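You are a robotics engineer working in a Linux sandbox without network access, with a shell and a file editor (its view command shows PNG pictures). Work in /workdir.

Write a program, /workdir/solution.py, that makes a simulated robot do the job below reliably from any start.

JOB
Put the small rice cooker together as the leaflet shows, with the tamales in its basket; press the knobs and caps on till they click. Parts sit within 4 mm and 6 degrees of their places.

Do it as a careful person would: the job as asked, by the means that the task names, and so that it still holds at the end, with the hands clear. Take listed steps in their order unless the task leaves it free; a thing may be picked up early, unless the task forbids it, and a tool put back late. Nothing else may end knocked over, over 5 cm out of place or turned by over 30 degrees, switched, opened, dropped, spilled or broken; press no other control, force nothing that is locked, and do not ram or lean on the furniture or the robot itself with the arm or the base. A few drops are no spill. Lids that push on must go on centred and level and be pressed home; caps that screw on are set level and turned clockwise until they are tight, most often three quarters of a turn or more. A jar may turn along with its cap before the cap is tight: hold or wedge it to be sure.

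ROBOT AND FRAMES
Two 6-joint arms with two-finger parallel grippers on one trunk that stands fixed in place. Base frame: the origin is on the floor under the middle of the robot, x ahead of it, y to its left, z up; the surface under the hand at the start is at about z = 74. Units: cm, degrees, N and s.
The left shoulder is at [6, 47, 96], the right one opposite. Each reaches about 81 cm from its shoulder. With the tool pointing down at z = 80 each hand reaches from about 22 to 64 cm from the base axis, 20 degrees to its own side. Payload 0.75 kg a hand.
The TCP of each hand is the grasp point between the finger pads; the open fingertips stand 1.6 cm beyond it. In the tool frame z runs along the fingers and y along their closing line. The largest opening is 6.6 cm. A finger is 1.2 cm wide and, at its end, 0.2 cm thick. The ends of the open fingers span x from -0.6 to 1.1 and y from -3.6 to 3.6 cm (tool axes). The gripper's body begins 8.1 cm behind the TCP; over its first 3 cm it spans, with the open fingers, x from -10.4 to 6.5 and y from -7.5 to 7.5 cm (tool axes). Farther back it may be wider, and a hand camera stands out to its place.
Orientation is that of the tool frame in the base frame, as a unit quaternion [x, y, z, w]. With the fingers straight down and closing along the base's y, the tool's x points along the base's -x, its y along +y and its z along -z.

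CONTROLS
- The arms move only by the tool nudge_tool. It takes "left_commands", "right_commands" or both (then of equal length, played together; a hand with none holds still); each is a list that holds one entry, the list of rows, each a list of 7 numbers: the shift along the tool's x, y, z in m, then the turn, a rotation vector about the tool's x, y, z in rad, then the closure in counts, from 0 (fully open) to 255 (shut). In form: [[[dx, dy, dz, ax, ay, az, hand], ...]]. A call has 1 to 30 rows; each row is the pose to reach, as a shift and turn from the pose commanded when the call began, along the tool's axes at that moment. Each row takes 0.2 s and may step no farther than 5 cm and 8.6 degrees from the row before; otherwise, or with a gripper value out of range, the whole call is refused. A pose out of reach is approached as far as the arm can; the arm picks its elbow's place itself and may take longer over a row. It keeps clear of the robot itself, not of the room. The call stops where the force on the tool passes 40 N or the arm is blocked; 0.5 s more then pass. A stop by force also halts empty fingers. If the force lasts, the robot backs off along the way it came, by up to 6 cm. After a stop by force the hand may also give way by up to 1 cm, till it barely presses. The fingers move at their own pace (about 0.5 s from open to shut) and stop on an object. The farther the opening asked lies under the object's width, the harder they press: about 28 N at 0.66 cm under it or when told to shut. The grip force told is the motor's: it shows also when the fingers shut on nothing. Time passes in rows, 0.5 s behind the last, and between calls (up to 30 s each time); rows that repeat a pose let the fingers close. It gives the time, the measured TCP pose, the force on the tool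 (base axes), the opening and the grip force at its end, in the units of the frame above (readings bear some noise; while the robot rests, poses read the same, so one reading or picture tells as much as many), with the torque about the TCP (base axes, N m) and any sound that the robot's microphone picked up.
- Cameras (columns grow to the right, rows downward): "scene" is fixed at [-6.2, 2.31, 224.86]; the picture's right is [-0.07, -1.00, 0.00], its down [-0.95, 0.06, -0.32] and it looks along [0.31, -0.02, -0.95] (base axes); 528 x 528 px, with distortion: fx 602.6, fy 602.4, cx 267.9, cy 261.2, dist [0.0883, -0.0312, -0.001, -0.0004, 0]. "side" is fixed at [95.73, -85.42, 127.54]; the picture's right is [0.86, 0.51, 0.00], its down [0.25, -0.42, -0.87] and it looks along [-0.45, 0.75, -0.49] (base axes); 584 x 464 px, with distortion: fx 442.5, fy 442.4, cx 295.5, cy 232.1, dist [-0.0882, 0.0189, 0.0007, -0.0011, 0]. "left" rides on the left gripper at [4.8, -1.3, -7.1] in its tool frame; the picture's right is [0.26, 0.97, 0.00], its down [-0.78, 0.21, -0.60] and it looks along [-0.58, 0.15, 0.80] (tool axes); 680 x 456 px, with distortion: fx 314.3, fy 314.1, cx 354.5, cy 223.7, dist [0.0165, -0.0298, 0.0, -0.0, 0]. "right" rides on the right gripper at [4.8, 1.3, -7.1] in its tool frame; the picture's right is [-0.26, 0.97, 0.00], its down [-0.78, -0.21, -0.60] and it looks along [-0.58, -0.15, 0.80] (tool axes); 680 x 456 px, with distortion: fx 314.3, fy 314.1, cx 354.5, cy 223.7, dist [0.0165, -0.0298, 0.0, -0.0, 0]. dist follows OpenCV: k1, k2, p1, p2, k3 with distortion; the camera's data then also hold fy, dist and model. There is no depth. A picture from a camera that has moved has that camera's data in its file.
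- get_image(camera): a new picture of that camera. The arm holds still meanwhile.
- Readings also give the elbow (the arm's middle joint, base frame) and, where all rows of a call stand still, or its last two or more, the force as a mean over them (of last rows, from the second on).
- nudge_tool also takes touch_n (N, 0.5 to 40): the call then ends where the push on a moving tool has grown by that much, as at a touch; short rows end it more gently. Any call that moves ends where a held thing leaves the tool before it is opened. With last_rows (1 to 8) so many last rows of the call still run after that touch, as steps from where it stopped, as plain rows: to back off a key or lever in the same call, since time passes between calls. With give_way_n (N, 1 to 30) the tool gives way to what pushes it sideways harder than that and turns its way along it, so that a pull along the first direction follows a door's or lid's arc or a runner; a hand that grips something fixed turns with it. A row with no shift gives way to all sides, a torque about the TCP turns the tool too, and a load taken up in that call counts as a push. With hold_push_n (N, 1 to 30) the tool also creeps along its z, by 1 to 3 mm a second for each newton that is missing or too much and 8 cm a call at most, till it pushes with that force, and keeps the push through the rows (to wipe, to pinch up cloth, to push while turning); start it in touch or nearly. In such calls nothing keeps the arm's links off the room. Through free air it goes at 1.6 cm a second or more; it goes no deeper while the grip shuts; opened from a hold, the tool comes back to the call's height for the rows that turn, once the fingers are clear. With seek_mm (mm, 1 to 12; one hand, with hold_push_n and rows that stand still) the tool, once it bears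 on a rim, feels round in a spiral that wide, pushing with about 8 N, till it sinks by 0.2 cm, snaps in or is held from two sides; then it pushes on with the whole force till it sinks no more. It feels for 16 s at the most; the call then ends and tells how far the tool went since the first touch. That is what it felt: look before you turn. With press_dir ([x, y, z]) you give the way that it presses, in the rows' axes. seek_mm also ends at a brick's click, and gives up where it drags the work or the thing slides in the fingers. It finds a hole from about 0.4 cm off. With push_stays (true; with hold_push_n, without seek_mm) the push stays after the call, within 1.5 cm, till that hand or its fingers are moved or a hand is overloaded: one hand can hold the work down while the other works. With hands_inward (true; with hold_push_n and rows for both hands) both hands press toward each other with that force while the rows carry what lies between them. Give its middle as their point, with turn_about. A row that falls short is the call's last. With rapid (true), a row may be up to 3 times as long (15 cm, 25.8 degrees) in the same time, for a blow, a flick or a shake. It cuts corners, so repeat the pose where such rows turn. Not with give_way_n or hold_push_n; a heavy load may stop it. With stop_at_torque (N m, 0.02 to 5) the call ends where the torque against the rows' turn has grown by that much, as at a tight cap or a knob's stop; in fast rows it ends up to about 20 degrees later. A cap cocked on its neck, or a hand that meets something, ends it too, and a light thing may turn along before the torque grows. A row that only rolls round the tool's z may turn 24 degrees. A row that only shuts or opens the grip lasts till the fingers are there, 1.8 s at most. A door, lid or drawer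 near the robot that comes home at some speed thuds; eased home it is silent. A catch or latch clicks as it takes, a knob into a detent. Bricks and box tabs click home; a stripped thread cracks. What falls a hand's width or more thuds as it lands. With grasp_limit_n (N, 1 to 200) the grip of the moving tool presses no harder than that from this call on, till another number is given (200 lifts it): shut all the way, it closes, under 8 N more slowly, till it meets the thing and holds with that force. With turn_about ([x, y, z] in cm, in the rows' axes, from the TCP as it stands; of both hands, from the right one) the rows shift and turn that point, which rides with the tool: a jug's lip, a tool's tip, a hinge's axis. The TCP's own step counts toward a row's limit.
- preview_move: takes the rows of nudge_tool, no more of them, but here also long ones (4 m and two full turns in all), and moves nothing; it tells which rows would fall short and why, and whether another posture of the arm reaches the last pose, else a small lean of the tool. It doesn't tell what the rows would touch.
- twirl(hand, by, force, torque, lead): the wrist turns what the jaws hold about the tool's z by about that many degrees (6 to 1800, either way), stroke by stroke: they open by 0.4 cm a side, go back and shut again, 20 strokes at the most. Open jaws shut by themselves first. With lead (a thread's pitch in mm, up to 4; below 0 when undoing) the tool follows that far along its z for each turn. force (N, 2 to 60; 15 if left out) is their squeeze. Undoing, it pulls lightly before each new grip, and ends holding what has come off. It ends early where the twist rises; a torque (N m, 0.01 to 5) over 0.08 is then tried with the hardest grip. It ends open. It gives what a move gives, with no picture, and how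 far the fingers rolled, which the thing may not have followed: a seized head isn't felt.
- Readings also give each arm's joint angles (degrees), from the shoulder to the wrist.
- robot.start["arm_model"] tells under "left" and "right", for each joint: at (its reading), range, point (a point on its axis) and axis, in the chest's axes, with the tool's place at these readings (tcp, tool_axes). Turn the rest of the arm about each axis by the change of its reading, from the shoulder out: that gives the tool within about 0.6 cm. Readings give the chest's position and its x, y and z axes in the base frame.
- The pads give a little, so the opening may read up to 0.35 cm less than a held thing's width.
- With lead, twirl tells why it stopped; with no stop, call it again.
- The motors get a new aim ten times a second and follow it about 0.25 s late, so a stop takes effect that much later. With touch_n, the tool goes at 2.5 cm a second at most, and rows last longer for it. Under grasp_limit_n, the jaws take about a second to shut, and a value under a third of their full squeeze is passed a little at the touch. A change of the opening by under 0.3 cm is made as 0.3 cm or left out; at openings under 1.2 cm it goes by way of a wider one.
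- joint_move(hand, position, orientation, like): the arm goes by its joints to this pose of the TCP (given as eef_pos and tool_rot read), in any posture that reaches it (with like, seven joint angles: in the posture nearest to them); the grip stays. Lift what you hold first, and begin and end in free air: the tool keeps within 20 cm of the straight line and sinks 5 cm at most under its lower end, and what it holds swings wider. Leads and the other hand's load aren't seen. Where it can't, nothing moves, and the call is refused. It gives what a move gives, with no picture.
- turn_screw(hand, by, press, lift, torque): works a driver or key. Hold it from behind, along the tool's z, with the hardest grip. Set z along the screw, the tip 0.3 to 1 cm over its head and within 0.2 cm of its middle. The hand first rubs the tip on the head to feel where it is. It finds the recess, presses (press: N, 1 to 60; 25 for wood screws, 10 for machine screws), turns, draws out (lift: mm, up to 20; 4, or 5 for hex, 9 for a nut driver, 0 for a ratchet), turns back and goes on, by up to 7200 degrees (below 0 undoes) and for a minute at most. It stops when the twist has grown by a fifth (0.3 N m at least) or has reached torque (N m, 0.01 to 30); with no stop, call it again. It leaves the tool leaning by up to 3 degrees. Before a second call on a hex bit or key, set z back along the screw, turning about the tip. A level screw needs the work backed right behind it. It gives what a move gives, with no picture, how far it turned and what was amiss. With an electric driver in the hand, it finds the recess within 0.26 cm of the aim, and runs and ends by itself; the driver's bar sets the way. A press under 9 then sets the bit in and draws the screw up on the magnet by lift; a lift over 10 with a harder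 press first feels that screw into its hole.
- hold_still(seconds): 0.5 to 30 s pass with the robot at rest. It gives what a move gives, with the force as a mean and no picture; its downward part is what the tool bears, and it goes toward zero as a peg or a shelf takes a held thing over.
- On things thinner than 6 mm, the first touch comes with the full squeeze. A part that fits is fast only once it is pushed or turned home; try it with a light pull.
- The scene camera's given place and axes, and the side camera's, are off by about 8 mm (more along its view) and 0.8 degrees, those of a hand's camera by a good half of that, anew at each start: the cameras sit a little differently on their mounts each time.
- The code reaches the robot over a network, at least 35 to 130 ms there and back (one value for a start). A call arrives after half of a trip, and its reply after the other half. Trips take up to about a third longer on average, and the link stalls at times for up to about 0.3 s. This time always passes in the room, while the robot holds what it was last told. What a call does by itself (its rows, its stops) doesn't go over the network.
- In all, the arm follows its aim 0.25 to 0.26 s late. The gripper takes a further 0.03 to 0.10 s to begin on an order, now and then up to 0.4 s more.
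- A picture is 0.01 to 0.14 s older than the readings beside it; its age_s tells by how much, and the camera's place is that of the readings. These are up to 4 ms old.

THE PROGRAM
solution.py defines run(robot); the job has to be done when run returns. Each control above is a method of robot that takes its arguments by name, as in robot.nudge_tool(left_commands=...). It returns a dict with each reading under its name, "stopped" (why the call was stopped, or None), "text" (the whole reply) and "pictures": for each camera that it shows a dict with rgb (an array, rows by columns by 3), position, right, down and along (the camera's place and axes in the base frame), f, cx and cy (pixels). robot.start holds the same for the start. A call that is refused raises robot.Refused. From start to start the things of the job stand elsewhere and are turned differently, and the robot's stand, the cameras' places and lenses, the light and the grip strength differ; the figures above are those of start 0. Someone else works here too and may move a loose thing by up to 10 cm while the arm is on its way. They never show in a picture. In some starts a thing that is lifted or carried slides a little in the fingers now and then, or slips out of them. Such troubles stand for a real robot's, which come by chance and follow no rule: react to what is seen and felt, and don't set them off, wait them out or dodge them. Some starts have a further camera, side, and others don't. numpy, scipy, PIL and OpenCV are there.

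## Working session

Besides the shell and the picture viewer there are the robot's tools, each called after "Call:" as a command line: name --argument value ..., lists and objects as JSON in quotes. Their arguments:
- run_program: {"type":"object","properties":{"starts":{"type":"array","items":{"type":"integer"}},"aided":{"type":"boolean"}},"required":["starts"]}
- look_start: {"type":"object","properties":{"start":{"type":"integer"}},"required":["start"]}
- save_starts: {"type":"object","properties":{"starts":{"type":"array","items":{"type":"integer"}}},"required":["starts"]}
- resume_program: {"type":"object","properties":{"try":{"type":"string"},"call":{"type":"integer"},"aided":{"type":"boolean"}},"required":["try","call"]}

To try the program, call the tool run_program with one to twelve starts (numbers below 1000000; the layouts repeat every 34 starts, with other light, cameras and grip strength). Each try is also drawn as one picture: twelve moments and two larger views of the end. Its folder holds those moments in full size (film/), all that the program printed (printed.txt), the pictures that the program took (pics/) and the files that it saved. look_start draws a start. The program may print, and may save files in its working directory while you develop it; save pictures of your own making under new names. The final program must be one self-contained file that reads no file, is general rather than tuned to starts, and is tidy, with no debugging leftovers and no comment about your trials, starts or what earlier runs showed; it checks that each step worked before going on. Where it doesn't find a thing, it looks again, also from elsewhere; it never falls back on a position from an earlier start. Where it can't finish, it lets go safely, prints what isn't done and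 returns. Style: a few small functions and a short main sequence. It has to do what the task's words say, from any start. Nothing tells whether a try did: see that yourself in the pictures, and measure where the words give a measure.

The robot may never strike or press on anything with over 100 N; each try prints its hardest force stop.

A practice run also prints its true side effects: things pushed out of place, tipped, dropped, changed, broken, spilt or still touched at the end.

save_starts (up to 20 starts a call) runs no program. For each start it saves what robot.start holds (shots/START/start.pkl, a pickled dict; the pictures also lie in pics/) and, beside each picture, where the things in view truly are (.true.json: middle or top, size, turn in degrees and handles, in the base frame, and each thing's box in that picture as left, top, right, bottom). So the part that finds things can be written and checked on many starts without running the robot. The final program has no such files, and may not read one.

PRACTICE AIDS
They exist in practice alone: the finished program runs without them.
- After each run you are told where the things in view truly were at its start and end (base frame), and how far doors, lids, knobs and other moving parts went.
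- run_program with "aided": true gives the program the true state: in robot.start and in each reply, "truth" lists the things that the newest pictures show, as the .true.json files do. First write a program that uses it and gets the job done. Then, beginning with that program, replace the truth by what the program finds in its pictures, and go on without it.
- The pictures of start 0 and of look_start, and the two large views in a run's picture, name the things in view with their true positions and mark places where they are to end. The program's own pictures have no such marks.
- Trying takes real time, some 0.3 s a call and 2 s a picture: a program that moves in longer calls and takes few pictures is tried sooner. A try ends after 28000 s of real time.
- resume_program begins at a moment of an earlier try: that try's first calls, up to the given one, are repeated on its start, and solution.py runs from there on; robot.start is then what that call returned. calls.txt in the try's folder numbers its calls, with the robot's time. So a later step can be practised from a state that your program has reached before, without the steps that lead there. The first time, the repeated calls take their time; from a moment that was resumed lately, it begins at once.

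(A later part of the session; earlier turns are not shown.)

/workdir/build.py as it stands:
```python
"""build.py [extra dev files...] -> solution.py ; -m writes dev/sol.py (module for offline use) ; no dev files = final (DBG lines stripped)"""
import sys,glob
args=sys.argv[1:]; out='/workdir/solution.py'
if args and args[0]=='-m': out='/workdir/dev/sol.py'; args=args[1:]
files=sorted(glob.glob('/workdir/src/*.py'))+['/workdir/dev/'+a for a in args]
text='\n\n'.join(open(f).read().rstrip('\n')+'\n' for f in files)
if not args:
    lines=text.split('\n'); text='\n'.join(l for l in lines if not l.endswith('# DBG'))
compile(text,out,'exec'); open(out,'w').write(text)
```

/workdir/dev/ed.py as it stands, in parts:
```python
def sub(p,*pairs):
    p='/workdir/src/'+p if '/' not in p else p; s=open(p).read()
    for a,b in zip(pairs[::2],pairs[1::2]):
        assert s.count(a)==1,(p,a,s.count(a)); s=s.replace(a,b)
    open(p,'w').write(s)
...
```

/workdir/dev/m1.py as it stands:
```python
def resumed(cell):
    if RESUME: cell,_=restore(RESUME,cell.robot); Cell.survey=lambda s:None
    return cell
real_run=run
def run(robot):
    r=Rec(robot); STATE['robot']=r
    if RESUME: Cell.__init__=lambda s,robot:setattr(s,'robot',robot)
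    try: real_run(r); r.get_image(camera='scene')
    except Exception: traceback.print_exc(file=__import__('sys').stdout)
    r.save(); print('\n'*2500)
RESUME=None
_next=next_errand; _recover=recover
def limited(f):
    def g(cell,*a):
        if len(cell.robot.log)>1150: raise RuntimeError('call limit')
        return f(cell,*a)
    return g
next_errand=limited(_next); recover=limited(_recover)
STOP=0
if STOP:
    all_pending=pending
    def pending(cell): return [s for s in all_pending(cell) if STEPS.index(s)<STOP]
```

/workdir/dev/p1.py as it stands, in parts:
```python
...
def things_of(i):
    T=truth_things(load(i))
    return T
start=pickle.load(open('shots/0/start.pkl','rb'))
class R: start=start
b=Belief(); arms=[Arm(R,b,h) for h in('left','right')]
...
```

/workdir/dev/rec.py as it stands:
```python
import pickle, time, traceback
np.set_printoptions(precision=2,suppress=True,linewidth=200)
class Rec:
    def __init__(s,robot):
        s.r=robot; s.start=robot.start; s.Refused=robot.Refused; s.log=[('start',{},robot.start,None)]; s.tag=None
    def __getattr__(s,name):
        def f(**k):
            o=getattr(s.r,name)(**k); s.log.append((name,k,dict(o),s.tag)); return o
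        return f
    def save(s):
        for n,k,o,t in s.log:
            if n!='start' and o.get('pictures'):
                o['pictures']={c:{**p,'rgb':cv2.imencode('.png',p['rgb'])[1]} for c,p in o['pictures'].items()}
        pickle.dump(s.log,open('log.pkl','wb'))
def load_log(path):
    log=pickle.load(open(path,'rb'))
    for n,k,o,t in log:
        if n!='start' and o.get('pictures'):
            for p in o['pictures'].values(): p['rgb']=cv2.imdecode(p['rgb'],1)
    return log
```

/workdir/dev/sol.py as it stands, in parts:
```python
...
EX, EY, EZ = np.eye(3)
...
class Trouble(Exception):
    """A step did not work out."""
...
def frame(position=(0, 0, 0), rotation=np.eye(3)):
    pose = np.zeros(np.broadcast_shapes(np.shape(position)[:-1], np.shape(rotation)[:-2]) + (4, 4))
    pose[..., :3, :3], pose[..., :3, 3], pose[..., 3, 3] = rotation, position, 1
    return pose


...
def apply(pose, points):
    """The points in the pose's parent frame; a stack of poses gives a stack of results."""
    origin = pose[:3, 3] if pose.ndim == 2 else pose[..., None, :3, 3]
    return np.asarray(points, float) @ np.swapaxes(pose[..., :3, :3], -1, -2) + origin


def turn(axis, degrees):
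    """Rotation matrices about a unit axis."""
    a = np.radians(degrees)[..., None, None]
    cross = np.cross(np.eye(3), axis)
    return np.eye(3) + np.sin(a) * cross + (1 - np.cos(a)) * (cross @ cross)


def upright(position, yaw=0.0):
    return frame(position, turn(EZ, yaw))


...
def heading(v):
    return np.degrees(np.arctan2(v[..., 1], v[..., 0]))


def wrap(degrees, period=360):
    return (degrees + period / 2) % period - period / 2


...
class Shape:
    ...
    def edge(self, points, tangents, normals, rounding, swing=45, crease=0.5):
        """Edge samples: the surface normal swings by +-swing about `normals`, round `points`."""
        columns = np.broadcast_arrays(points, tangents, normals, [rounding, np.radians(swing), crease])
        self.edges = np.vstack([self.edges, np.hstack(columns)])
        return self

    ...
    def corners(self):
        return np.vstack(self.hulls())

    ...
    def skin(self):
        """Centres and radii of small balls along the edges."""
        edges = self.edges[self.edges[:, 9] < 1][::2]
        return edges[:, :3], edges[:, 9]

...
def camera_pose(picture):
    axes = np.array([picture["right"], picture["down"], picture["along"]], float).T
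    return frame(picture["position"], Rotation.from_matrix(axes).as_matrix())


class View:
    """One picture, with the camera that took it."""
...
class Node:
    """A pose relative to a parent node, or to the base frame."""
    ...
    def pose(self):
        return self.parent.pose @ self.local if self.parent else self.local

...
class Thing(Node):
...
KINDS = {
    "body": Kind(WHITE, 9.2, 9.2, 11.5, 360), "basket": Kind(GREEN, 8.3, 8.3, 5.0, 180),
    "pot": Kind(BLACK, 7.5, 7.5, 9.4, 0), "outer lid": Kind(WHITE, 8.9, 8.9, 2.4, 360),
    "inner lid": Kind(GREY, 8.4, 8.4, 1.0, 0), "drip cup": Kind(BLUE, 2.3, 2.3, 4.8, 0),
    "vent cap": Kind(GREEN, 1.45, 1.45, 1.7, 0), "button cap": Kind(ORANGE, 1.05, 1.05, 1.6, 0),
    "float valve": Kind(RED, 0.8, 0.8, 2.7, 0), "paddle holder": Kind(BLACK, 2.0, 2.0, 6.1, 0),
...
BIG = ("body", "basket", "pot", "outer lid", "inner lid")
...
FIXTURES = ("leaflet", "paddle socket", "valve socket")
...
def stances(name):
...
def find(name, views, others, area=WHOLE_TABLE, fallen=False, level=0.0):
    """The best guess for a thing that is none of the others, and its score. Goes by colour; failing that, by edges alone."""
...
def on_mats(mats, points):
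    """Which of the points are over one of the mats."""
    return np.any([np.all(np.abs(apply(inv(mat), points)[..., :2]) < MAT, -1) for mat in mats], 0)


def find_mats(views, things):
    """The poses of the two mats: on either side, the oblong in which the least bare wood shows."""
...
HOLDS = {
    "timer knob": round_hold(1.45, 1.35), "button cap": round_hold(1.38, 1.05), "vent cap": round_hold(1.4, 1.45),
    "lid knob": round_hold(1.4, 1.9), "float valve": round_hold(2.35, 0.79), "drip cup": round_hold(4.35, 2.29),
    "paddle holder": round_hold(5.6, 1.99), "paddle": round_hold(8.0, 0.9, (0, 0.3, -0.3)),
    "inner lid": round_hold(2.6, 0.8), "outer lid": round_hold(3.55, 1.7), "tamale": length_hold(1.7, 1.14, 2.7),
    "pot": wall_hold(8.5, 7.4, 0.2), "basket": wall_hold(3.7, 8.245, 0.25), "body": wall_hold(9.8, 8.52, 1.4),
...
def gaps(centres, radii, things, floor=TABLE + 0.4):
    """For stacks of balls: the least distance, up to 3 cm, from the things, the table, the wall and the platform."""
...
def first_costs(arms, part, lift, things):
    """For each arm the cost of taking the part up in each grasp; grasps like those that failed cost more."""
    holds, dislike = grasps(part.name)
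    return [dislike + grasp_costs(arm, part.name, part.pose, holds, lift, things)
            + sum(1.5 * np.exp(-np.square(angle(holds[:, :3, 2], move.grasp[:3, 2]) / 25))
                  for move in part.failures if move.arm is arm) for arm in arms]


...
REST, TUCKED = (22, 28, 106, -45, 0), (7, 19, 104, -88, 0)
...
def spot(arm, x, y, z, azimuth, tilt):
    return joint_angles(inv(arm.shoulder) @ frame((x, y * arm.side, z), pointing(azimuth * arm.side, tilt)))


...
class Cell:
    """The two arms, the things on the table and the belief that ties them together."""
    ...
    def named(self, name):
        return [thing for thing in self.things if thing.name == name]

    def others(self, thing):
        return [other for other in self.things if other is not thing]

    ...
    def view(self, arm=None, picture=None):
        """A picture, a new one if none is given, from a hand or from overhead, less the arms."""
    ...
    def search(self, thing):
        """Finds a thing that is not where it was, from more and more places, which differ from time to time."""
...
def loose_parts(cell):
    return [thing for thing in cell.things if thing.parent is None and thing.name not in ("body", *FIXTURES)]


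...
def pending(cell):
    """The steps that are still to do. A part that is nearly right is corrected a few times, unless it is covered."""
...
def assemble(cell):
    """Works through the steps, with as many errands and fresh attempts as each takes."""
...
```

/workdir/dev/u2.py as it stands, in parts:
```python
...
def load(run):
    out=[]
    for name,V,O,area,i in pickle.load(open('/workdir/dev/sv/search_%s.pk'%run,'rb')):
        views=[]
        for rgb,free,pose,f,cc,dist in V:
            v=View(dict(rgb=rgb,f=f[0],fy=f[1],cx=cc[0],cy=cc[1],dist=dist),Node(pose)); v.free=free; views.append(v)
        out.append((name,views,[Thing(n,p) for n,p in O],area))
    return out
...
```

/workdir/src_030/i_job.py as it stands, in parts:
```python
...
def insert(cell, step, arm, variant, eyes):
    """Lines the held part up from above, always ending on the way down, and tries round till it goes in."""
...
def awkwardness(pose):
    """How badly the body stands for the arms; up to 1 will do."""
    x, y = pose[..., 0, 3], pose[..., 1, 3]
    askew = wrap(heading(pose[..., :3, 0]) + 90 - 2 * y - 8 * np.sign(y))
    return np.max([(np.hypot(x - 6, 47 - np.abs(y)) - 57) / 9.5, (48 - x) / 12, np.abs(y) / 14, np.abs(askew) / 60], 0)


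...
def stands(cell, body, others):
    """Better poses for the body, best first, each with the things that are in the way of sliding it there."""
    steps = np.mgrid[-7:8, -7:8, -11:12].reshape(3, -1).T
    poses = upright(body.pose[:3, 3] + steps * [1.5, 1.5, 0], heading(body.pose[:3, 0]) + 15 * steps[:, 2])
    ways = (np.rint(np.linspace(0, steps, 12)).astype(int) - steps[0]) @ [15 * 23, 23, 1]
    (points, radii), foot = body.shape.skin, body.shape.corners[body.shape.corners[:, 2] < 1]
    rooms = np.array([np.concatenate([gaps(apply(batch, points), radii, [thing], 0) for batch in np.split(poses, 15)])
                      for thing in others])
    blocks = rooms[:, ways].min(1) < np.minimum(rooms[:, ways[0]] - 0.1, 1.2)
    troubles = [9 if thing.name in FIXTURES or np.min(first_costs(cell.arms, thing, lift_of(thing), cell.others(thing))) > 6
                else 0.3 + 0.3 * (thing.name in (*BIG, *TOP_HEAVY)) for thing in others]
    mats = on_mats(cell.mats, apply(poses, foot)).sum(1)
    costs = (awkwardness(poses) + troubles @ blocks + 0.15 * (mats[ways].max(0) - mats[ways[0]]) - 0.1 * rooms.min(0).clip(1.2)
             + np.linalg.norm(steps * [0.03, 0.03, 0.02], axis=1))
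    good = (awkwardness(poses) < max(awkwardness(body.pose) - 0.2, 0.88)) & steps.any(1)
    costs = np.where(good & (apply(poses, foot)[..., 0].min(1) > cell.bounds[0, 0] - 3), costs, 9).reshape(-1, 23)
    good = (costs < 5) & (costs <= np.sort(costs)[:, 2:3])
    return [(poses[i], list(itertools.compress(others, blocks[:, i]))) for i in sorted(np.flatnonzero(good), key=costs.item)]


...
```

```bash
cd /workdir/dev; export OMP_NUM_THREADS=1; cat > mc0.py <<'E'
"""caches mats and leaflet of the 34 layouts"""
from p1 import *
out={}
for i in range(34):
    st=pickle.load(open('shots/%d/start.pkl'%i,'rb')); pic=st['pictures']['scene']; v=View(pic,Node(camera_pose(pic))); T=things_of(i)
    R.start=st; c=Cell(R); c.things=T; v=c.view(None,pic)
    leaf,s=find('leaflet',[v],T,((64,-36),(86,50))); mats=find_mats([v],T+[leaf]); out[i]=(leaf.pose,mats)
    print(i,leaf.pose[:2,3].round(),round(s,2),[(m[:2,3].round().tolist(),round(heading(m[:3,0]))) for m in mats],T[0].pose[:2,3].round(),flush=True)
pickle.dump(out,open('dev/fix.pkl','wb'))
E
python mc0.py
```

```text
0 [73. 24.] 0.79 [([46.0, 30.0], -2), ([46.0, -32.0], 2)] [52. -0.]
1 [74. 28.] 0.53 [([48.0, 31.0], 0), ([50.0, -32.0], 0)] [50. -2.]
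2 [67. 26.] 0.79 [([41.0, 33.0], -2), ([42.0, -29.0], -2)] [38.  5.]
3 [79. 25.] 0.78 [([53.0, 34.0], 4), ([51.0, -27.0], 0)] [56.  3.]
4 [82. 26.] 0.84 [([58.0, 33.0], 2), ([43.0, -34.0], 8)] [60.  4.]
5 [72. 26.] 0.81 [([48.0, 29.0], 0), ([48.0, -32.0], 0)] [49. -2.]
6 [73. 28.] 0.83 [([49.0, 36.0], 0), ([48.0, -26.0], 0)] [48.  4.]
7 [73. 25.] 0.82 [([48.0, 27.0], 0), ([49.0, -35.0], 0)] [45. -1.]
8 [70. 20.] 0.68 [([46.0, 32.0], 6), ([46.0, -34.0], 0)] [51. -2.]
9 [69. 20.] 0.64 [([45.0, 30.0], 4), ([47.0, -32.0], 4)] [51. -0.]
10 [73. 32.] 0.75 [([47.0, 33.0], 0), ([47.0, -29.0], 0)] [50.  1.]
11 [75. 22.] 0.87 [([48.0, 30.0], 0), ([49.0, -53.0], 0)] [51. -0.]
12 [76. 26.] 0.81 [([51.0, 31.0], -2), ([52.0, -30.0], 0)] [56.  2.]
13 [78. 29.] 0.84 [([53.0, 33.0], -2), ([52.0, -29.0], 0)] [56.  1.]
14 [72. 26.] 0.84 [([46.0, 30.0], 0), ([47.0, -33.0], 0)] [50. -2.]
15 [74. 18.] 0.84 [([47.0, 25.0], 0), ([47.0, -38.0], 4)] [48. -4.]
16 [75. 27.] 0.83 [([50.0, 35.0], 0), ([53.0, -27.0], 4)] [57.  3.]
17 [74. 34.] 0.84 [([50.0, 39.0], 0), ([49.0, -23.0], 0)] [48.  9.]
18 [73. 31.] 0.69 [([48.0, 41.0], 0), ([45.0, -21.0], 0)] [50.  8.]
19 [72. 20.] 0.84 [([47.0, 30.0], 4), ([38.0, -53.0], 0)] [50. -1.]
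20 [69. 27.] 0.85 [([48.0, 28.0], 2), ([47.0, -34.0], 0)] [49. -2.]
21 [71. 27.] 0.63 [([49.0, 31.0], 0), ([48.0, -34.0], -2)] [50. -1.]
22 [76. 25.] 0.75 [([50.0, 31.0], 4), ([52.0, -32.0], 0)] [56. -1.]
23 [70. 21.] 0.73 [([48.0, 30.0], 0), ([50.0, -34.0], -4)] [50. -1.]
24 [77. 27.] 0.84 [([52.0, 33.0], 0), ([55.0, -29.0], 6)] [56.  5.]
25 [66. 22.] 0.76 [([45.0, 32.0], 0), ([47.0, -33.0], 4)] [50. -3.]
26 [72. 19.] 0.75 [([47.0, 30.0], 0), ([49.0, -34.0], -6)] [50. -3.]
27 [74. 32.] 0.79 [([53.0, 37.0], 0), ([38.0, -25.0], 0)] [55.  3.]
28 [69. 23.] 0.82 [([48.0, 27.0], 0), ([47.0, -34.0], -2)] [51. -2.]
29 [73. 25.] 0.75 [([46.0, 29.0], -4), ([47.0, -30.0], 0)] [51. -4.]
30 [72. 20.] 0.72 [([48.0, 30.0], 2), ([49.0, -32.0], 0)] [50. -4.]
31 [67. 27.] 0.75 [([45.0, 30.0], 0), ([46.0, -32.0], 0)] [51. -3.]
32 [69. 19.] 0.69 [([46.0, 29.0], 0), ([44.0, -32.0], 4)] [51. -1.]
33 [67. 29.] 0.61 [([47.0, 31.0], 2), ([38.0, -36.0], 4)] [51. -1.]
```

```bash
cd /workdir/dev; export OMP_NUM_THREADS=1; cat > mc.py <<'E'
"""Monte Carlo of the planner on perturbed layouts with an ideal arm: mc.py first last step | mc.py -v seed"""
from p1 import *
import sol,time
FIX=pickle.load(open('dev/fix.pkl','rb'))
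LIE={(14,'paddle'):-105,(27,'paddle'):-109,(26,'paddle'):-116,(15,'paddle'):-52,(32,'paddle'):8,(25,'float valve'):-21}
sol.check=sol.checkpoint=sol.see_cooker=sol.see_table=lambda *a:None
sol.review=lambda c:pending(c)
def shove(c,t,rng,reach=10,turnit=True):
    """moves a loose thing to a free, reachable place"""
    for _ in range(30):
        d=turn(EZ,rng.uniform(0,360))@EX*rng.uniform(3,reach); pose=upright(t.pose[:3,3]+d,rng.uniform(0,360)*turnit)@frame(rotation=t.pose[:3,:3])
        pts=apply(pose,t.shape.corners); m=on_mats(c.mats,pts).any(); pose[2,3]+=74+.4*m-pts[:,2].min()
        sk=apply(pose,t.shape.skin[0])
        if (pts[:,:2].min(0)<c.edge[0]).any() or (pts[:,:2].max(0)>c.edge[1]).any(): continue
        if gaps(sk[None],0,c.others(t),0)[0]<1.0 or any(gaps(apply(o.pose,o.shape.skin[0])[None],0,[Thing(t.name,pose)],0)[0]<1 for o in c.others(t)): continue
        if min(np.linalg.norm(pose[:2,3]-o.pose[:2,3]) for o in c.things if o.name in BIG and o is not t)<10: continue
        if np.min(first_costs(c.arms,Thing(t.name,pose),2,[]))>4: continue
        t.local=pose; return True
def cell_of(seed):
    i=seed%34; rng=np.random.default_rng(seed); c=Cell(R); c.things=things_of(i); c.rng=rng
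    for t in c.things:
        if t.tilt>45: t.local=upright((*t.raw['centre'][:2],t.raw['foot_top_z'][0]),LIE.get((i,t.name),0))@stances(t.name)[1].pose
    leaf,mats=FIX[i]; c.things.append(Thing('leaflet',leaf)); L=mats[0][:3,3]
    c.mats=[mats[0],mats[1] if abs(mats[1][0,3]-L[0])<5 and abs(L[1]-mats[1][1,3]-63)<4 else upright(L+[0,-63,0])]
    for a in c.arms: a.joints.read=spot(a,*REST)
    def bounds():
        taken=np.vstack([apply(t.pose,t.shape.corners[t.shape.corners[:,2]<1])[:,:2] for t in c.things]); return np.array([taken.min(0),taken.max(0)])
    c.edge=np.array([[bounds()[0,0],-58],[78,58]])
    for n in KINDS:
        while n not in FIXTURES and len(c.named(n))<1+2*(n=='tamale'):
            t=Thing(n,upright((58,-45 if n!='float valve' else 45,74))); c.things.append(t); shove(c,t,rng) or shove(c,t,rng,20)
    body=c.named('body')[0]; body.local=upright(body.pose[:3,3]+rng.normal(size=3)*[.4,.4,0],heading(body.pose[:3,0])+rng.normal()*1.5)
    if seed>=68:
        for t in loose_parts(c):
            if rng.random()<.3: shove(c,t,rng,12)
    c.bounds=bounds().clip((24,-58),(72,58))
    for a in c.arms:
        a.reply=dict(a.reply)
        def go(path,pace=1,a=a): a.joints.read=path[-1]
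        def fingers(o,a=a,**k): a.reply[a.name+'_opening']=o if o>0 else HOLDS[c.want].width
        a.go=go; a.set_fingers=fingers; a.push=lambda f,a=a:setattr(a,'clicked',True)
    c.view=lambda *a:None; c.track=lambda *a:.7; c.refresh=c.orient=lambda *a:None; c.search=lambda t:c.lost.discard(t)
    return c
PICK,DRAG=sol.reach_for,sol.drag
def sim(seed,verbose=False):
    c=cell_of(seed); out=[]; t0=time.time(); when=c.rng.integers(0,24); n=[0]
    def pk(cell,part,m):
        n[0]+=1
        if n[0]==when and not part.parent and part.name!='body' and shove(c,part,c.rng,10,False): out.append('MOVED'); raise Trouble('moved')
        c.want=part.name; out.append('%s:%s%.1f%s'%(part.name[:2]+part.name[-1],m.arm.name[0].upper(),m.cost,'' if m.final else '>(%d,%d,%d)'%(*m.target[:2,3],heading(m.target[:3,0])))); PICK(cell,part,m)
    def drag(cell,arm,target):
        DRAG(cell,arm,target); b=c.named('body')[0]; b.local=upright(b.pose[:3,3]+c.rng.normal(size=3)*[.5,.5,0],heading(b.pose[:3,0])+c.rng.normal()*3)
    def note(*a):
        if a[0]=='TROUBLE':
            out.append('(%s)'%a[1])
            if out[-3:]==[out[-1]]*3: raise RuntimeError
    sol.reach_for=pk; sol.drag=drag; sol.note=note
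    try: assemble(c); ok='ok'
    except (Trouble,RuntimeError) as e: ok='FAIL'
    out=[o for k,o in enumerate(out) if o not in out[:k]]; b=c.named('body')[0].pose
    print(seed,ok,'n%d'%n[0],b[:2,3].round(),round(heading(b[:3,0])),' '.join(o for o in out if verbose or not(o[-1].isdigit() and ':' in o and float(o.split(':')[1][1:])<2.5+1*(o[:2]=='ta'))),'%.0fs'%(time.time()-t0),flush=True)
    return c
if __name__=='__main__':
    if sys.argv[1]=='-v':
        for s in sys.argv[2:]: sim(int(s),True)
    else:
        for s in range(*map(int,sys.argv[1:4])): sim(s)
E
(timeout 560 python mc.py 68 200 2 > /tmp/mc_a.txt 2>&1 &  timeout 560 python mc.py 69 200 2 > /tmp/mc_b.txt 2>&1; wait); cat /tmp/mc_a.txt /tmp/mc_b.txt | sort -n | cut -c1-260
```

```text
68 ok n16 [53.  0.] -90 tae:L3.6 MOVED (moved) 46s
69 ok n16 [50. -2.] -91 tae:L3.5 MOVED (moved) 51s
70 ok n19 [43. -2.] -73 boy:L0.0>(42,1,-58) boy:L0.0>(42,-1,-77) par:L2.6>(28,10,-120) MOVED (moved) 78s
71 ok n16 [56.  3.] -89 tae:L4.1 MOVED (moved) 35s
72 ok n19 [57.  9.] -92 boy:L0.0>(56,8,-93) MOVED (moved) tae:L4.0 pae:R0.1>(66,-48,150) drp:R2.0>(40,0,0) 59s
73 ok n16 [49. -2.] -91 MOVED (moved) 49s
74 ok n17 [49.  8.] -39 boy:L0.0>(48,7,-42) MOVED (moved) 32s
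75 ok n17 [47.  2.] -62 boy:L0.0>(46,2,-58) MOVED (moved) 43s
76 ok n15 [50. -1.] -91  45s
77 ok n15 [52. -1.] -90 tae:L3.5 30s
78 ok n18 [46.  2.] -96 boy:L0.0>(46,2,-98) MOVED (moved) drp:R2.0>(30,-6,0) 44s
79 ok n16 [51. -0.] -89 tae:L3.5 MOVED (moved) 46s
80 ok n17 [46.  4.] -94 boy:L0.0>(46,3,-90) drp:R2.1>(34,-10,0) 51s
81 ok n17 [46.  3.] -95 boy:L0.0>(45,3,-89) drp:R3.2>(40,-18,119) 61s
82 ok n16 [51. -2.] -91 tae:L4.0 tae:L3.8>(31,10,59) 47s
83 ok n17 [47. -4.] -88 MOVED (moved) pae:R7.0>(28,-22,180) pae:R2.6 42s
84 ok n16 [53.  7.] -51 boy:L0.0>(52,6,-52) 29s
85 ok n18 [53.  9.] -21 boy:L0.0>(52,8,-30) MOVED (moved) vep:R2.1>(34,0,0) 47s
86 ok n16 [49.  8.] -89 MOVED (moved) 18s
87 ok n15 [51. -1.] -86  41s
88 ok n16 [49. -2.] -93 MOVED (moved) 43s
89 ok n15 [49. -1.] -91  36s
91 ok n15 [50. -1.] -89  39s
```

```bash
cd /workdir/dev; export OMP_NUM_THREADS=1; cp sol.py /tmp/sol_mc.py; cat > mc2.py <<'E'
from mc import *
k=int(sys.argv[1]); L=[22,2,4,6,7,10,12,13,16,17,22,3,24,27]
for n,s in enumerate(s for r in range(int(sys.argv[2]),int(sys.argv[3])) for s in sorted({34*r+l for l in L})):
    if n%2==k: sim(s)
E
nohup python mc2.py 0 3 9 > /tmp/mc_c.txt 2>&1 &
nohup python mc2.py 1 3 9 > /tmp/mc_d.txt 2>&1 &
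cat > en.py <<'E'
"""checks the printed true end state of pasted run output: en.py file"""
import re,sys,numpy as np
for block in re.split(r'\n(?=start \d+)',open(sys.argv[1]).read()):
    m=re.search(r'at the end \(base frame, cm\): (.*)',block)
    if not m: continue
    T=[(n.strip(),np.array(eval(p)),float(y)) for n,p,y in re.findall(r'([a-z ]+) middle (\[[^\]]*\]), turned (-?[\d.]+)',m.group(1))]
    print(block[:12],T[0])
E
sleep 570; cat /tmp/mc_c.txt /tmp/mc_d.txt | sort -n | cut -c1-260
```

```text
104 ok n18 [41.  8.] -51 boy:L0.0>(42,6,-43) boy:L0.0>(41,7,-49) MOVED (moved) 65s
105 ok n17 [56.  4.] -89 tae:L4.0 tae:L10.2>(36,14,-90) MOVED (moved) 85s
106 ok n21 [57. -5.] -149 boy:L0.2>(57,-4,-151) tae:L4.7>(40,8,59) tae:L4.8>(40,10,-120) tae:L3.8>(40,10,59) drp:R2.2>(40,2,0) MOVED (moved) 71s
108 ok n16 [48.  6.] -48 boy:L0.0>(48,7,-43) 41s
109 ok n18 [43. -3.] -91 MOVED (moved) par:L0.2>(44,16,-120) boy:L0.0>(44,-3,-90) 107s
112 ok n18 [46.  2.] -97 boy:L0.0>(46,2,-96) MOVED (moved) drp:R2.0>(30,-6,0) 58s
114 ok n18 [56.  6.] -104 boy:L0.0>(54,5,-102) MOVED (moved) tae:L6.3 tae:L4.2 drp:R2.0>(34,0,0) 69s
115 ok n18 [52.  5.] -40 boy:L0.0>(52,5,-43) pot:L0.0>(62,22,0) MOVED (moved) 52s
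118 ok n18 [55.  8.] -55 boy:L0.0>(54,7,-56) MOVED (moved) tae:L5.3>(36,14,59) 49s
119 ok n17 [52.  7.] -71 boy:L0.5>(51,7,-74) MOVED (moved) 42s
124 ok n17 [45.  4.] -85 boy:R0.0>(45,3,-86) MOVED (moved) tae:L5.7 49s
126 ok n17 [56.  5.] -88 bat:R2.1>(58,-16,0) tae:L3.6 MOVED (moved) 42s
129 ok n17 [55.  2.] -90 MOVED (moved) tae:L4.2 tae:L3.5 drp:R2.0>(34,0,0) 46s
138 ok n17 [41.  3.] -48 boy:L0.0>(41,3,-44) tae:L3.5 par:L3.6>(32,14,-120) 84s
139 ok n16 [55.  3.] -90 MOVED (moved) tae:L3.9 36s
140 ok n19 [58.  9.] -97 boy:L0.0>(56,7,-102) tae:L5.2 tae:L6.6>(42,-10,150) ind:R2.8>(50,-14,0) drp:R2.0>(40,0,0) 102s
142 ok n18 [50.  3.] -123 boy:L2.1>(49,3,-121) tae:L3.8>(32,-4,-30) MOVED (moved) 60s
```

```bash
cd /workdir; cat runs/031_start1000/printed.txt | head; ls runs/031_start1000/film; cat dev/score.py; python - <<'E'
import json,glob
d=json.load(open(sorted(glob.glob('shots/0/pics/*scene.true.json'))[0]))
print(json.dumps(d)[:2500])
E
```

```text
The rice cooker is put together.
00_0s.png
01_48s.png
02_128s.png
03_213s.png
04_291s.png
05_415s.png
06_528s.png
07_690s.png
08_753s.png
09_882s.png
10_1006s.png
11_1121s.png
"""true errors of the parts against their bases, from an aided log: score.py RUN [trace start name]"""
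import sys,glob,pickle,numpy as np
N={'small cooker body':'body','small inner pot':'pot','steamer basket':'basket','rice paddle':'paddle'}
def rot(a): a=np.radians(a); return np.array([[np.cos(a),-np.sin(a),0],[np.sin(a),np.cos(a),0],[0,0,1]])
def wrap(a,p): return (a+p/2)%p-p/2
# centre offsets in the base's frame
P={'timer knob':('body',(-2.6,-12.9,-.8),0),'button cap':('body',(2.6,-12.9,-.9),0),'pot':('body',(0,0,3.0),0),'basket':('pot',(0,0,6.4),180),'tamale':('basket',(0,4.24,-.1),180),
'inner lid':('basket',(0,0,4.4),0),'outer lid':('inner lid',(0,0,-.4),360),'float valve':('outer lid',(-5.5,0,.5),0),'vent cap':('outer lid',(5.5,0,1.3),0),'lid knob':('inner lid',(0,0,2.7),0),
'paddle holder':('body',(9.3,-8.4,1.2),0),'drip cup':('body',(-9.3,-8.4,1.9),0),'paddle':('paddle holder',(0,0,6.0),180)}
def errors(T):
    """T: name -> list of truth"""
    out={}; b=T['body'][0]
    for n,(base,off,per) in P.items():
        if n not in T or base not in T: continue
        B=T[base][0]; c=np.array(B['centre'])+(rot(b['yaw'])@[.15,2.7,0] if base=='body' else 0); yaw=B['yaw'] if base in('basket','outer lid') else b['yaw']
        for x in T[n]:
            d=rot(yaw).T@(x['centre']-c); k=n
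            if n=='tamale': l=int(np.clip(round(d[1]/4.24),-1,1)); d=d-np.array(off)*[1,l,1]; k='tamale%d'%l
            else: d=d-off
            if np.linalg.norm(d)<2.5: out[k]=(d,wrap(x['yaw']-yaw-47.9*(n=='paddle'),per) if per else 0,x['tilt'])
    return out
def states(log):
    T={}
    for i,(n,k,o,t) in enumerate(log):
        now={}
        for x in o.get('truth') or []: now.setdefault(N.get(x['name'],x['name']),[]).append(x)
        T.update(now); yield i,T,now
if __name__=='__main__':
  for run in sorted(glob.glob('/workdir/runs/%s_start%s'%(sys.argv[1],sys.argv[2] if len(sys.argv)>2 else '*'))):
    if not __import__('os').path.exists(run+'/log.pkl'): continue
    log=pickle.load(open(run+'/log.pkl','rb')); E={}; last=None
    for i,T,now in states(log):
        if 'body' not in T: continue
        e={k:v for k,v in errors(T).items() if k.rstrip('-01') in now and P[k.rstrip('-01')][0] in now}; E.update(e)
        if len(sys.argv)>3:
            s=' '.join('%s(%.1f %.1f %.1f|%d T%d)'%(k[:2]+k[-2:],*v[0],v[1],v[2]) for k,v in e.items() if k.rstrip('-01') in sys.argv[3].split(','))
            if s and s!=last: print(i,s); last=s
    print(run.split('start')[1].ljust(4),len(E),' '.join('%s %.1f%s%s'%(k[:2]+k[-1],10*np.linalg.norm(v[0]),'/%d'%v[1] if abs(v[1])>2.5 else '','/T%d'%v[2] if v[2]>1 else '') for k,v in E.items() if np.linalg.norm(v[0])>.25 or abs(v[1])>2.5 or v[2]>1))
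{"time_s": 0.0, "things": [{"name": "small cooker body", "centre": [49.1, -0.1, 79.7], "size": [23.1, 24.6, 11.5], "yaw": -90.0, "tilt": 0, "foot_top_z": [74.0, 85.5], "box": [214, 184, 306, 289]}, {"name": "small inner pot", "centre": [55.4, 22.0, 79.1], "size": [15.1, 15.1, 9.4], "yaw": -90.0, "tilt": 0, "foot_top_z": [74.4, 83.8], "box": [138, 187, 203, 247]}, {"name": "steamer basket", "centre": [60.3, -22.9, 76.9], "size": [16.8, 16.8, 5.0], "yaw": 95.0, "tilt": 0, "foot_top_z": [74.4, 79.4], "box": [308, 162, 373, 225]}, {"name": "tamale", "centre": [30.8, 21.5, 75.5], "size": [8.0, 2.8, 2.3], "yaw": -170.0, "tilt": 6, "foot_top_z": [73.9, 77.1], "box": [171, 301, 188, 333]}, {"name": "tamale", "centre": [53.5, 47.7, 75.4], "size": [8.0, 2.8, 2.3], "yaw": 60.0, "tilt": 3, "foot_top_z": [74.0, 76.8], "box": [61, 232, 92, 251]}, {"name": "tamale", "centre": [42.1, 26.2, 75.5], "size": [8.0, 2.8, 2.3], "yaw": -180.0, "tilt": 0, "foot_top_z": [74.4, 76.7], "box": [153, 260, 166, 291]}, {"name": "inner lid", "centre": [36.1, -39.0, 77.0], "size": [16.8, 16.8, 5.2], "yaw": 38.0, "tilt": 0, "foot_top_z": [74.4, 79.6], "box": [380, 247, 447, 309]}, {"name": "outer lid", "centre": [35.6, 39.6, 76.3], "size": [17.9, 17.9, 4.0], "yaw": 6.0, "tilt": 2, "foot_top_z": [73.9, 78.8], "box": [74, 275, 143, 341]}, {"name": "float valve", "centre": [64.6, 36.8, 75.3], "size": [1.6, 1.6, 2.7], "yaw": -113.0, "tilt": 0, "foot_top_z": [74.0, 76.7], "box": [114, 195, 121, 204]}, {"name": "drip cup", "centre": [31.8, -23.0, 76.8], "size": [4.6, 4.6, 4.8], "yaw": 86.0, "tilt": 0, "foot_top_z": [74.4, 79.2], "box": [345, 285, 365, 306]}, {"name": "paddle holder", "centre": [41.5, -22.2, 77.4], "size": [4.0, 4.0, 6.1], "yaw": -91.0, "tilt": 0, "foot_top_z": [74.4, 80.5]}, {"name": "rice paddle",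 "centre": [62.3, -42.9, 82.9], "size": [5.2, 1.8, 17.0], "yaw": -174.0, "tilt": 0, "foot_top_z": [74.4, 91.4], "box": [408, 151, 429, 188]}, {"name": "lid knob", "centre": [52.7, 37.7, 75.5], "size": [3.8, 3.8, 2.2], "yaw": -125.0, "tilt": 0, "foot_top_z": [74.4, 76.6], "box": [106, 234, 122, 249]}, {"name": "vent cap", "centre": [57.2, -55.6, 74.8], "size": [2.9, 2.9, 1.7], "yaw": 123.0, "tilt": 0, "foot_top_z": [74.0, 75.7], "box": [456, 192, 469, 203]}, {"name": "timer knob", "centre": [32.4, 4.5, 74.9], "size": [2.7, 2.7, 1.8], "yaw": 115.0, "tilt": 0, "foot_top_z": [74.0, 75.8], "box": [241, 300, 252, 311]}, {"name": "button cap", "centre": [60.4, 32.3, 75.2], "size": [2.1, 2.1, 1
```

```bash
pgrep -af mc2; cat /tmp/mc_c.txt /tmp/mc_d.txt | sort -n | awk '$1>142' | cut -c1-260
```

```text
143 ok n16 [43. -2.] -90 boy:L0.0>(43,-1,-88) tae:L4.8 62s
146 ok n18 [47.  2.] -104 tae:L0.8>(38,24,90) boy:L0.0>(46,1,-98) MOVED (moved) 67s
148 ok n17 [50.  6.] -86 boy:L0.0>(50,5,-88) drp:R2.0>(34,-4,0) 51s
149 ok n18 [48.  5.] -90 boy:L0.0>(47,4,-88) MOVED (moved) drp:R2.0>(34,-8,0) 76s
152 ok n17 [53.  7.] -54 boy:L0.0>(53,7,-53) MOVED (moved) 39s
153 ok n16 [46.  6.] -45 boy:L0.0>(46,6,-42) 43s
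158 ok n16 [50. -4.] -98 boy:R0.0>(49,-5,-101) 46s
160 ok n16 [55.  5.] -89 MOVED (moved) tae:L3.7 43s
163 ok n16 [55.  3.] -86 tae:L3.8 MOVED (moved) 38s
172 ok n18 [41.  2.] -61 boy:L0.0>(41,1,-59) par:L3.3>(28,14,-120) MOVED (moved) 66s
173 ok n19 [49.  1.] -101 boy:L0.0>(47,3,-91) boy:L0.0>(48,2,-102) tae:L3.7 MOVED (moved) drp:R3.6>(40,-18,-120) 102s
174 ok n17 [56.  8.] -65 boy:L0.0>(57,7,-61) MOVED (moved) 24s
176 ok n19 [46.  0.] -139 boy:L0.2>(45,0,-133) tib:R2.0>(30,-4,0) tae:L4.1>(32,-8,-30) tae:L4.0 tae:L3.7>(30,14,-90) 94s
177 ok n17 [40. -4.] -56 boy:L0.0>(39,-4,-59) par:L2.3>(34,8,0) 101s
180 ok n17 [45.  5.] -92 boy:L0.0>(44,4,-95) MOVED (moved) 33s
182 ok n18 [52.  6.] -105 boy:L0.0>(53,5,-103) tae:L3.5 MOVED (moved) drp:R2.0>(38,-6,0) 43s
183 ok n17 [52.  6.] -92 boy:L0.0>(52,5,-88) drp:R2.0>(34,-2,0) 38s
186 ok n17 [45.  3.] -98 boy:L0.0>(45,2,-97) tae:L7.0 MOVED (moved) 38s
187 ok n17 [53.  7.] -71 boy:L0.8>(52,7,-74) MOVED (moved) 27s
192 ok n17 [46. -3.] -104 boy:R0.0>(47,-3,-102) tae:L3.9 MOVED (moved) 63s
194 ok n16 [55.  5.] -88 tae:L3.6 MOVED (moved) 27s
197 ok n17 [55.  3.] -92 MOVED (moved) tae:L4.1 drp:R2.0>(36,0,0) 40s
206 ok n17 [40.  3.] -41 boy:L0.0>(40,4,-42) MOVED (moved) 35s
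207 ok n16 [52.  5.] -48 boy:L0.0>(51,5,-45) 29s
208 ok n19 [50.  3.] -90 tib:R0.0>(42,-8,0) par:R0.0>(46,-18,0) boy:L0.0>(49,3,-89) tae:L5.0>(48,20,180) 65s
210 ok n17 [47.  7.] -43 boy:L0.0>(48,6,-39) MOVED (moved) 33s
211 ok n17 [45. -4.] -90 boy:R0.0>(44,-3,-88) MOVED (moved) 35s
214 ok n20 [51. -3.] -137 boy:L0.0>(50,-2,-142) MOVED (moved) tae:L4.0>(32,4,-90) tae:L4.0>(32,4,90) tae:L3.7>(32,2,0) 74s
216 ok n21 [51. -3.] -127 boy:L0.0>(50,-4,-132) MOVED (moved) tae:L4.0>(34,8,-90) tae:L3.9>(34,8,90) tae:L3.8>(36,10,-120) drp:R2.0>(34,8,0) 95s
217 ok n16 [51.  5.] -86 boy:L0.0>(51,5,-89) 27s
220 ok n17 [54.  6.] -53 boy:L0.0>(53,6,-54) MOVED (moved) 29s
221 ok n17 [45.  7.] -40 boy:L0.0>(44,6,-44) MOVED (moved) 33s
226 ok n17 [48.  5.] -58 boy:L0.0>(47,4,-56) MOVED (moved) 33s
228 ok n16 [56.  5.] -89 MOVED (moved) tae:L3.6 30s
231 ok n16 [55.  4.] -89 tae:L3.6 MOVED (moved) 40s
240 ok n17 [42.  7.] -45 boy:L0.0>(42,6,-43) boy:L0.0>(42,7,-42) 46s
241 ok n16 [55.  4.] -88 tae:L3.8 MOVED (moved) 26s
242 ok n16 [51.  7.] -81 boy:L0.0>(50,7,-77) 38s
244 ok n16 [47.  5.] -54 boy:L0.3>(46,4,-56) 27s
245 ok n18 [42. -4.] -92 par:L0.0>(44,18,0) boy:R0.0>(44,-3,-86) boy:L0.0>(43,-4,-88) 98s
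248 ok n17 [48.  3.] -95 boy:L0.0>(46,2,-96) MOVED (moved) 44s
250 ok n16 [53.  5.] -38 boy:L0.0>(54,5,-32) 28s
251 ok n17 [49.  5.] -86 boy:L0.0>(48,4,-92) MOVED (moved) 49s
254 ok n17 [52.  8.] -55 boy:L0.0>(52,7,-54) MOVED (moved) 32s
255 ok n19 [51.  5.] -130 boy:L0.1>(50,5,-126) MOVED (moved) tae:L5.0>(32,-2,-59) tae:L3.9>(36,-4,180) 71s
260 ok n19 [54. -6.] -144 boy:R0.0>(54,-6,-140) MOVED (moved) tae:L4.1>(36,2,-90) tae:L3.7>(36,4,90) 59s
262 ok n16 [56.  5.] -90 MOVED (moved) tae:L3.6 33s
265 ok n16 [55.  3.] -92 MOVED (moved) tae:L4.1 28s
274 ok n18 [42.  2.] -58 boy:L0.0>(41,1,-58) par:L3.9>(34,14,-120) MOVED (moved) 58s
275 ok n15 [55.  4.] -90 tae:L3.6 28s
```

```bash
cd /workdir/dev; export OMP_NUM_THREADS=1; cat /tmp/mc_c.txt /tmp/mc_d.txt | sort -n | awk '$1>275' | cut -c1-260; pkill -f mc2.py; cat > /tmp/e5.py <<'E'
import sys; sys.path.insert(0,'/workdir/dev')
from ed import *
sub('i_job.py','''    costs = (awkwardness(poses) + troubles @ blocks + 0.15 * (mats[ways].max(0) - mats[ways[0]]) - 0.1 * rooms.min(0).clip(1.2)
             + np.linalg.norm(steps * [0.03, 0.03, 0.02], axis=1))
''','''    averted = np.sign(sum(thing.pose[1, 3] for thing in cell.named("tamale"))) * wrap(heading(poses[:, :3, 0]) + 90) < -20
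    costs = (awkwardness(poses) + troubles @ blocks + 0.15 * (mats[ways].max(0) - mats[ways[0]]) - 0.1 * rooms.min(0).clip(1.2)
             + np.linalg.norm(steps * [0.03, 0.03, 0.02], axis=1) + 0.3 * averted)
''')
E
python /tmp/e5.py; cd ..; python build.py -m rec.py dbg.py; cd dev; (timeout 500 python mc.py -v 106 176 214 216 22 > /tmp/mc_a.txt 2>&1 &  timeout 500 python mc.py -v 255 260 142 56 17 > /tmp/mc_b.txt 2>&1; wait); cat /tmp/mc_a.txt /tmp/mc_b.txt | cut -c1-330
```

```text
106 ok n18 [56.  7.] -104 tae:L2.1>(52,26,90) boy:L0.0>(55,7,-106) tib:R0.1 bup:L0.0 pot:L0.0 bat:R1.4 tae:L6.1 tae:L1.7 tae:L4.4 ind:R0.4 oud:L0.3 fle:L0.2 vep:R0.1 lib:L0.0 par:R0.0 drp:R2.0>(40,-4,0) drp:L0.0 pae:R0.2 62s
176 ok n16 [47.  4.] -61 boy:L0.3>(46,4,-54) tib:R0.0 bup:L0.0 pot:L0.0 bat:R0.0 tae:L0.9 tae:L0.8 ind:R0.0 oud:L0.2 fle:L0.1 vep:R0.0 lib:L0.0 par:R0.0 drp:L0.0 pae:R0.2 29s
214 ok n18 [46. -4.] -92 par:R0.0>(30,8,0) boy:R0.0>(46,-3,-97) MOVED (moved) tib:R0.1 bup:L0.0 pot:L0.0 bat:R0.0 tae:L3.2 tae:L1.4 tae:L1.2 ind:R0.0 oud:L0.4 fle:L0.2 vep:R0.0 lib:L0.1 par:R0.0 drp:R0.1 pae:R0.1 51s
216 ok n18 [48.  3.] -97 boy:L0.0>(47,1,-102) tib:R0.0 bup:L0.0 pot:L0.0 bat:R0.1 MOVED (moved) tae:L3.5 tae:L0.8 tae:L0.9 ind:R0.1 oud:L0.2 fle:L0.2 vep:R0.0 lib:L0.0 par:R0.0 drp:R2.0>(34,-10,0) drp:L0.0 pae:R0.1 45s
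22 ok n16 [49. -4.] -102 boy:R0.0>(49,-4,-100) tib:R0.0 bup:L0.0 pot:L0.0 bat:R0.0 tae:R2.0 tae:L2.3 tae:L3.1 ind:R0.0 oud:L0.4 fle:L0.2 vep:R0.0 lib:L0.1 par:R0.0 drp:L0.6 pae:R0.1 33s
255 ok n19 [51.  5.] -130 boy:L0.1>(50,5,-126) tib:L0.0 bup:L0.0 pot:L0.0 MOVED (moved) bat:R0.1 tae:L5.0>(32,-2,-59) tae:R2.2 tae:L3.0 tae:L3.9>(36,-4,180) tae:R1.1 ind:R0.2 oud:L0.3 fle:L0.2 vep:R0.0 lib:L0.0 par:L0.0 drp:L0.0 pae:R0.1 72s
260 ok n19 [56. -6.] -84 boy:R0.0>(56,-6,-80) tib:R0.0 bup:L0.1 pot:L0.2 bat:R0.0 MOVED (moved) tae:R5.7 tae:L4.2>(36,-2,-90) tae:R1.4 tae:L4.6>(36,4,90) tae:R1.7 ind:R0.0 oud:L1.2 fle:L0.3 vep:R0.0 lib:L0.6 par:R0.0 drp:R0.1 pae:R0.1 68s
142 ok n18 [50.  3.] -123 boy:L2.1>(49,3,-121) tib:R0.2 bup:L0.0 pot:L0.0 bat:R0.0 tae:R2.1 tae:L1.7 tae:L3.8>(32,-4,-30) tae:R1.0 ind:R0.2 oud:L0.2 fle:L0.2 vep:R0.0 lib:L0.0 par:R0.0 MOVED (moved) drp:L0.5 pae:R0.1 44s
56 ok n16 [49.  4.] -58 boy:R0.0>(48,3,-53) tib:R0.0 bup:L0.0 pot:L0.0 bat:R0.0 tae:L1.1 tae:L0.9 ind:R0.1 oud:L0.2 fle:L0.1 vep:R0.1 lib:L0.0 par:R0.0 drp:R0.0 pae:R0.1 32s
17 ok n16 [47.  6.] -47 boy:L0.0>(46,6,-45) tib:L0.0 bup:L0.0 pot:L0.0 bat:R0.0 tae:L0.8 ind:R0.2 oud:L0.1 fle:L0.1 vep:R0.1 lib:L0.0 par:R0.1 drp:R0.0 pae:R0.1 29s
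```

```bash
cd /workdir; python build.py rec.py dbg.py m1.py; grep -n "^STOP\|^RESUME" solution.py
```

```text
2228:RESUME=None
2236:STOP=0
```

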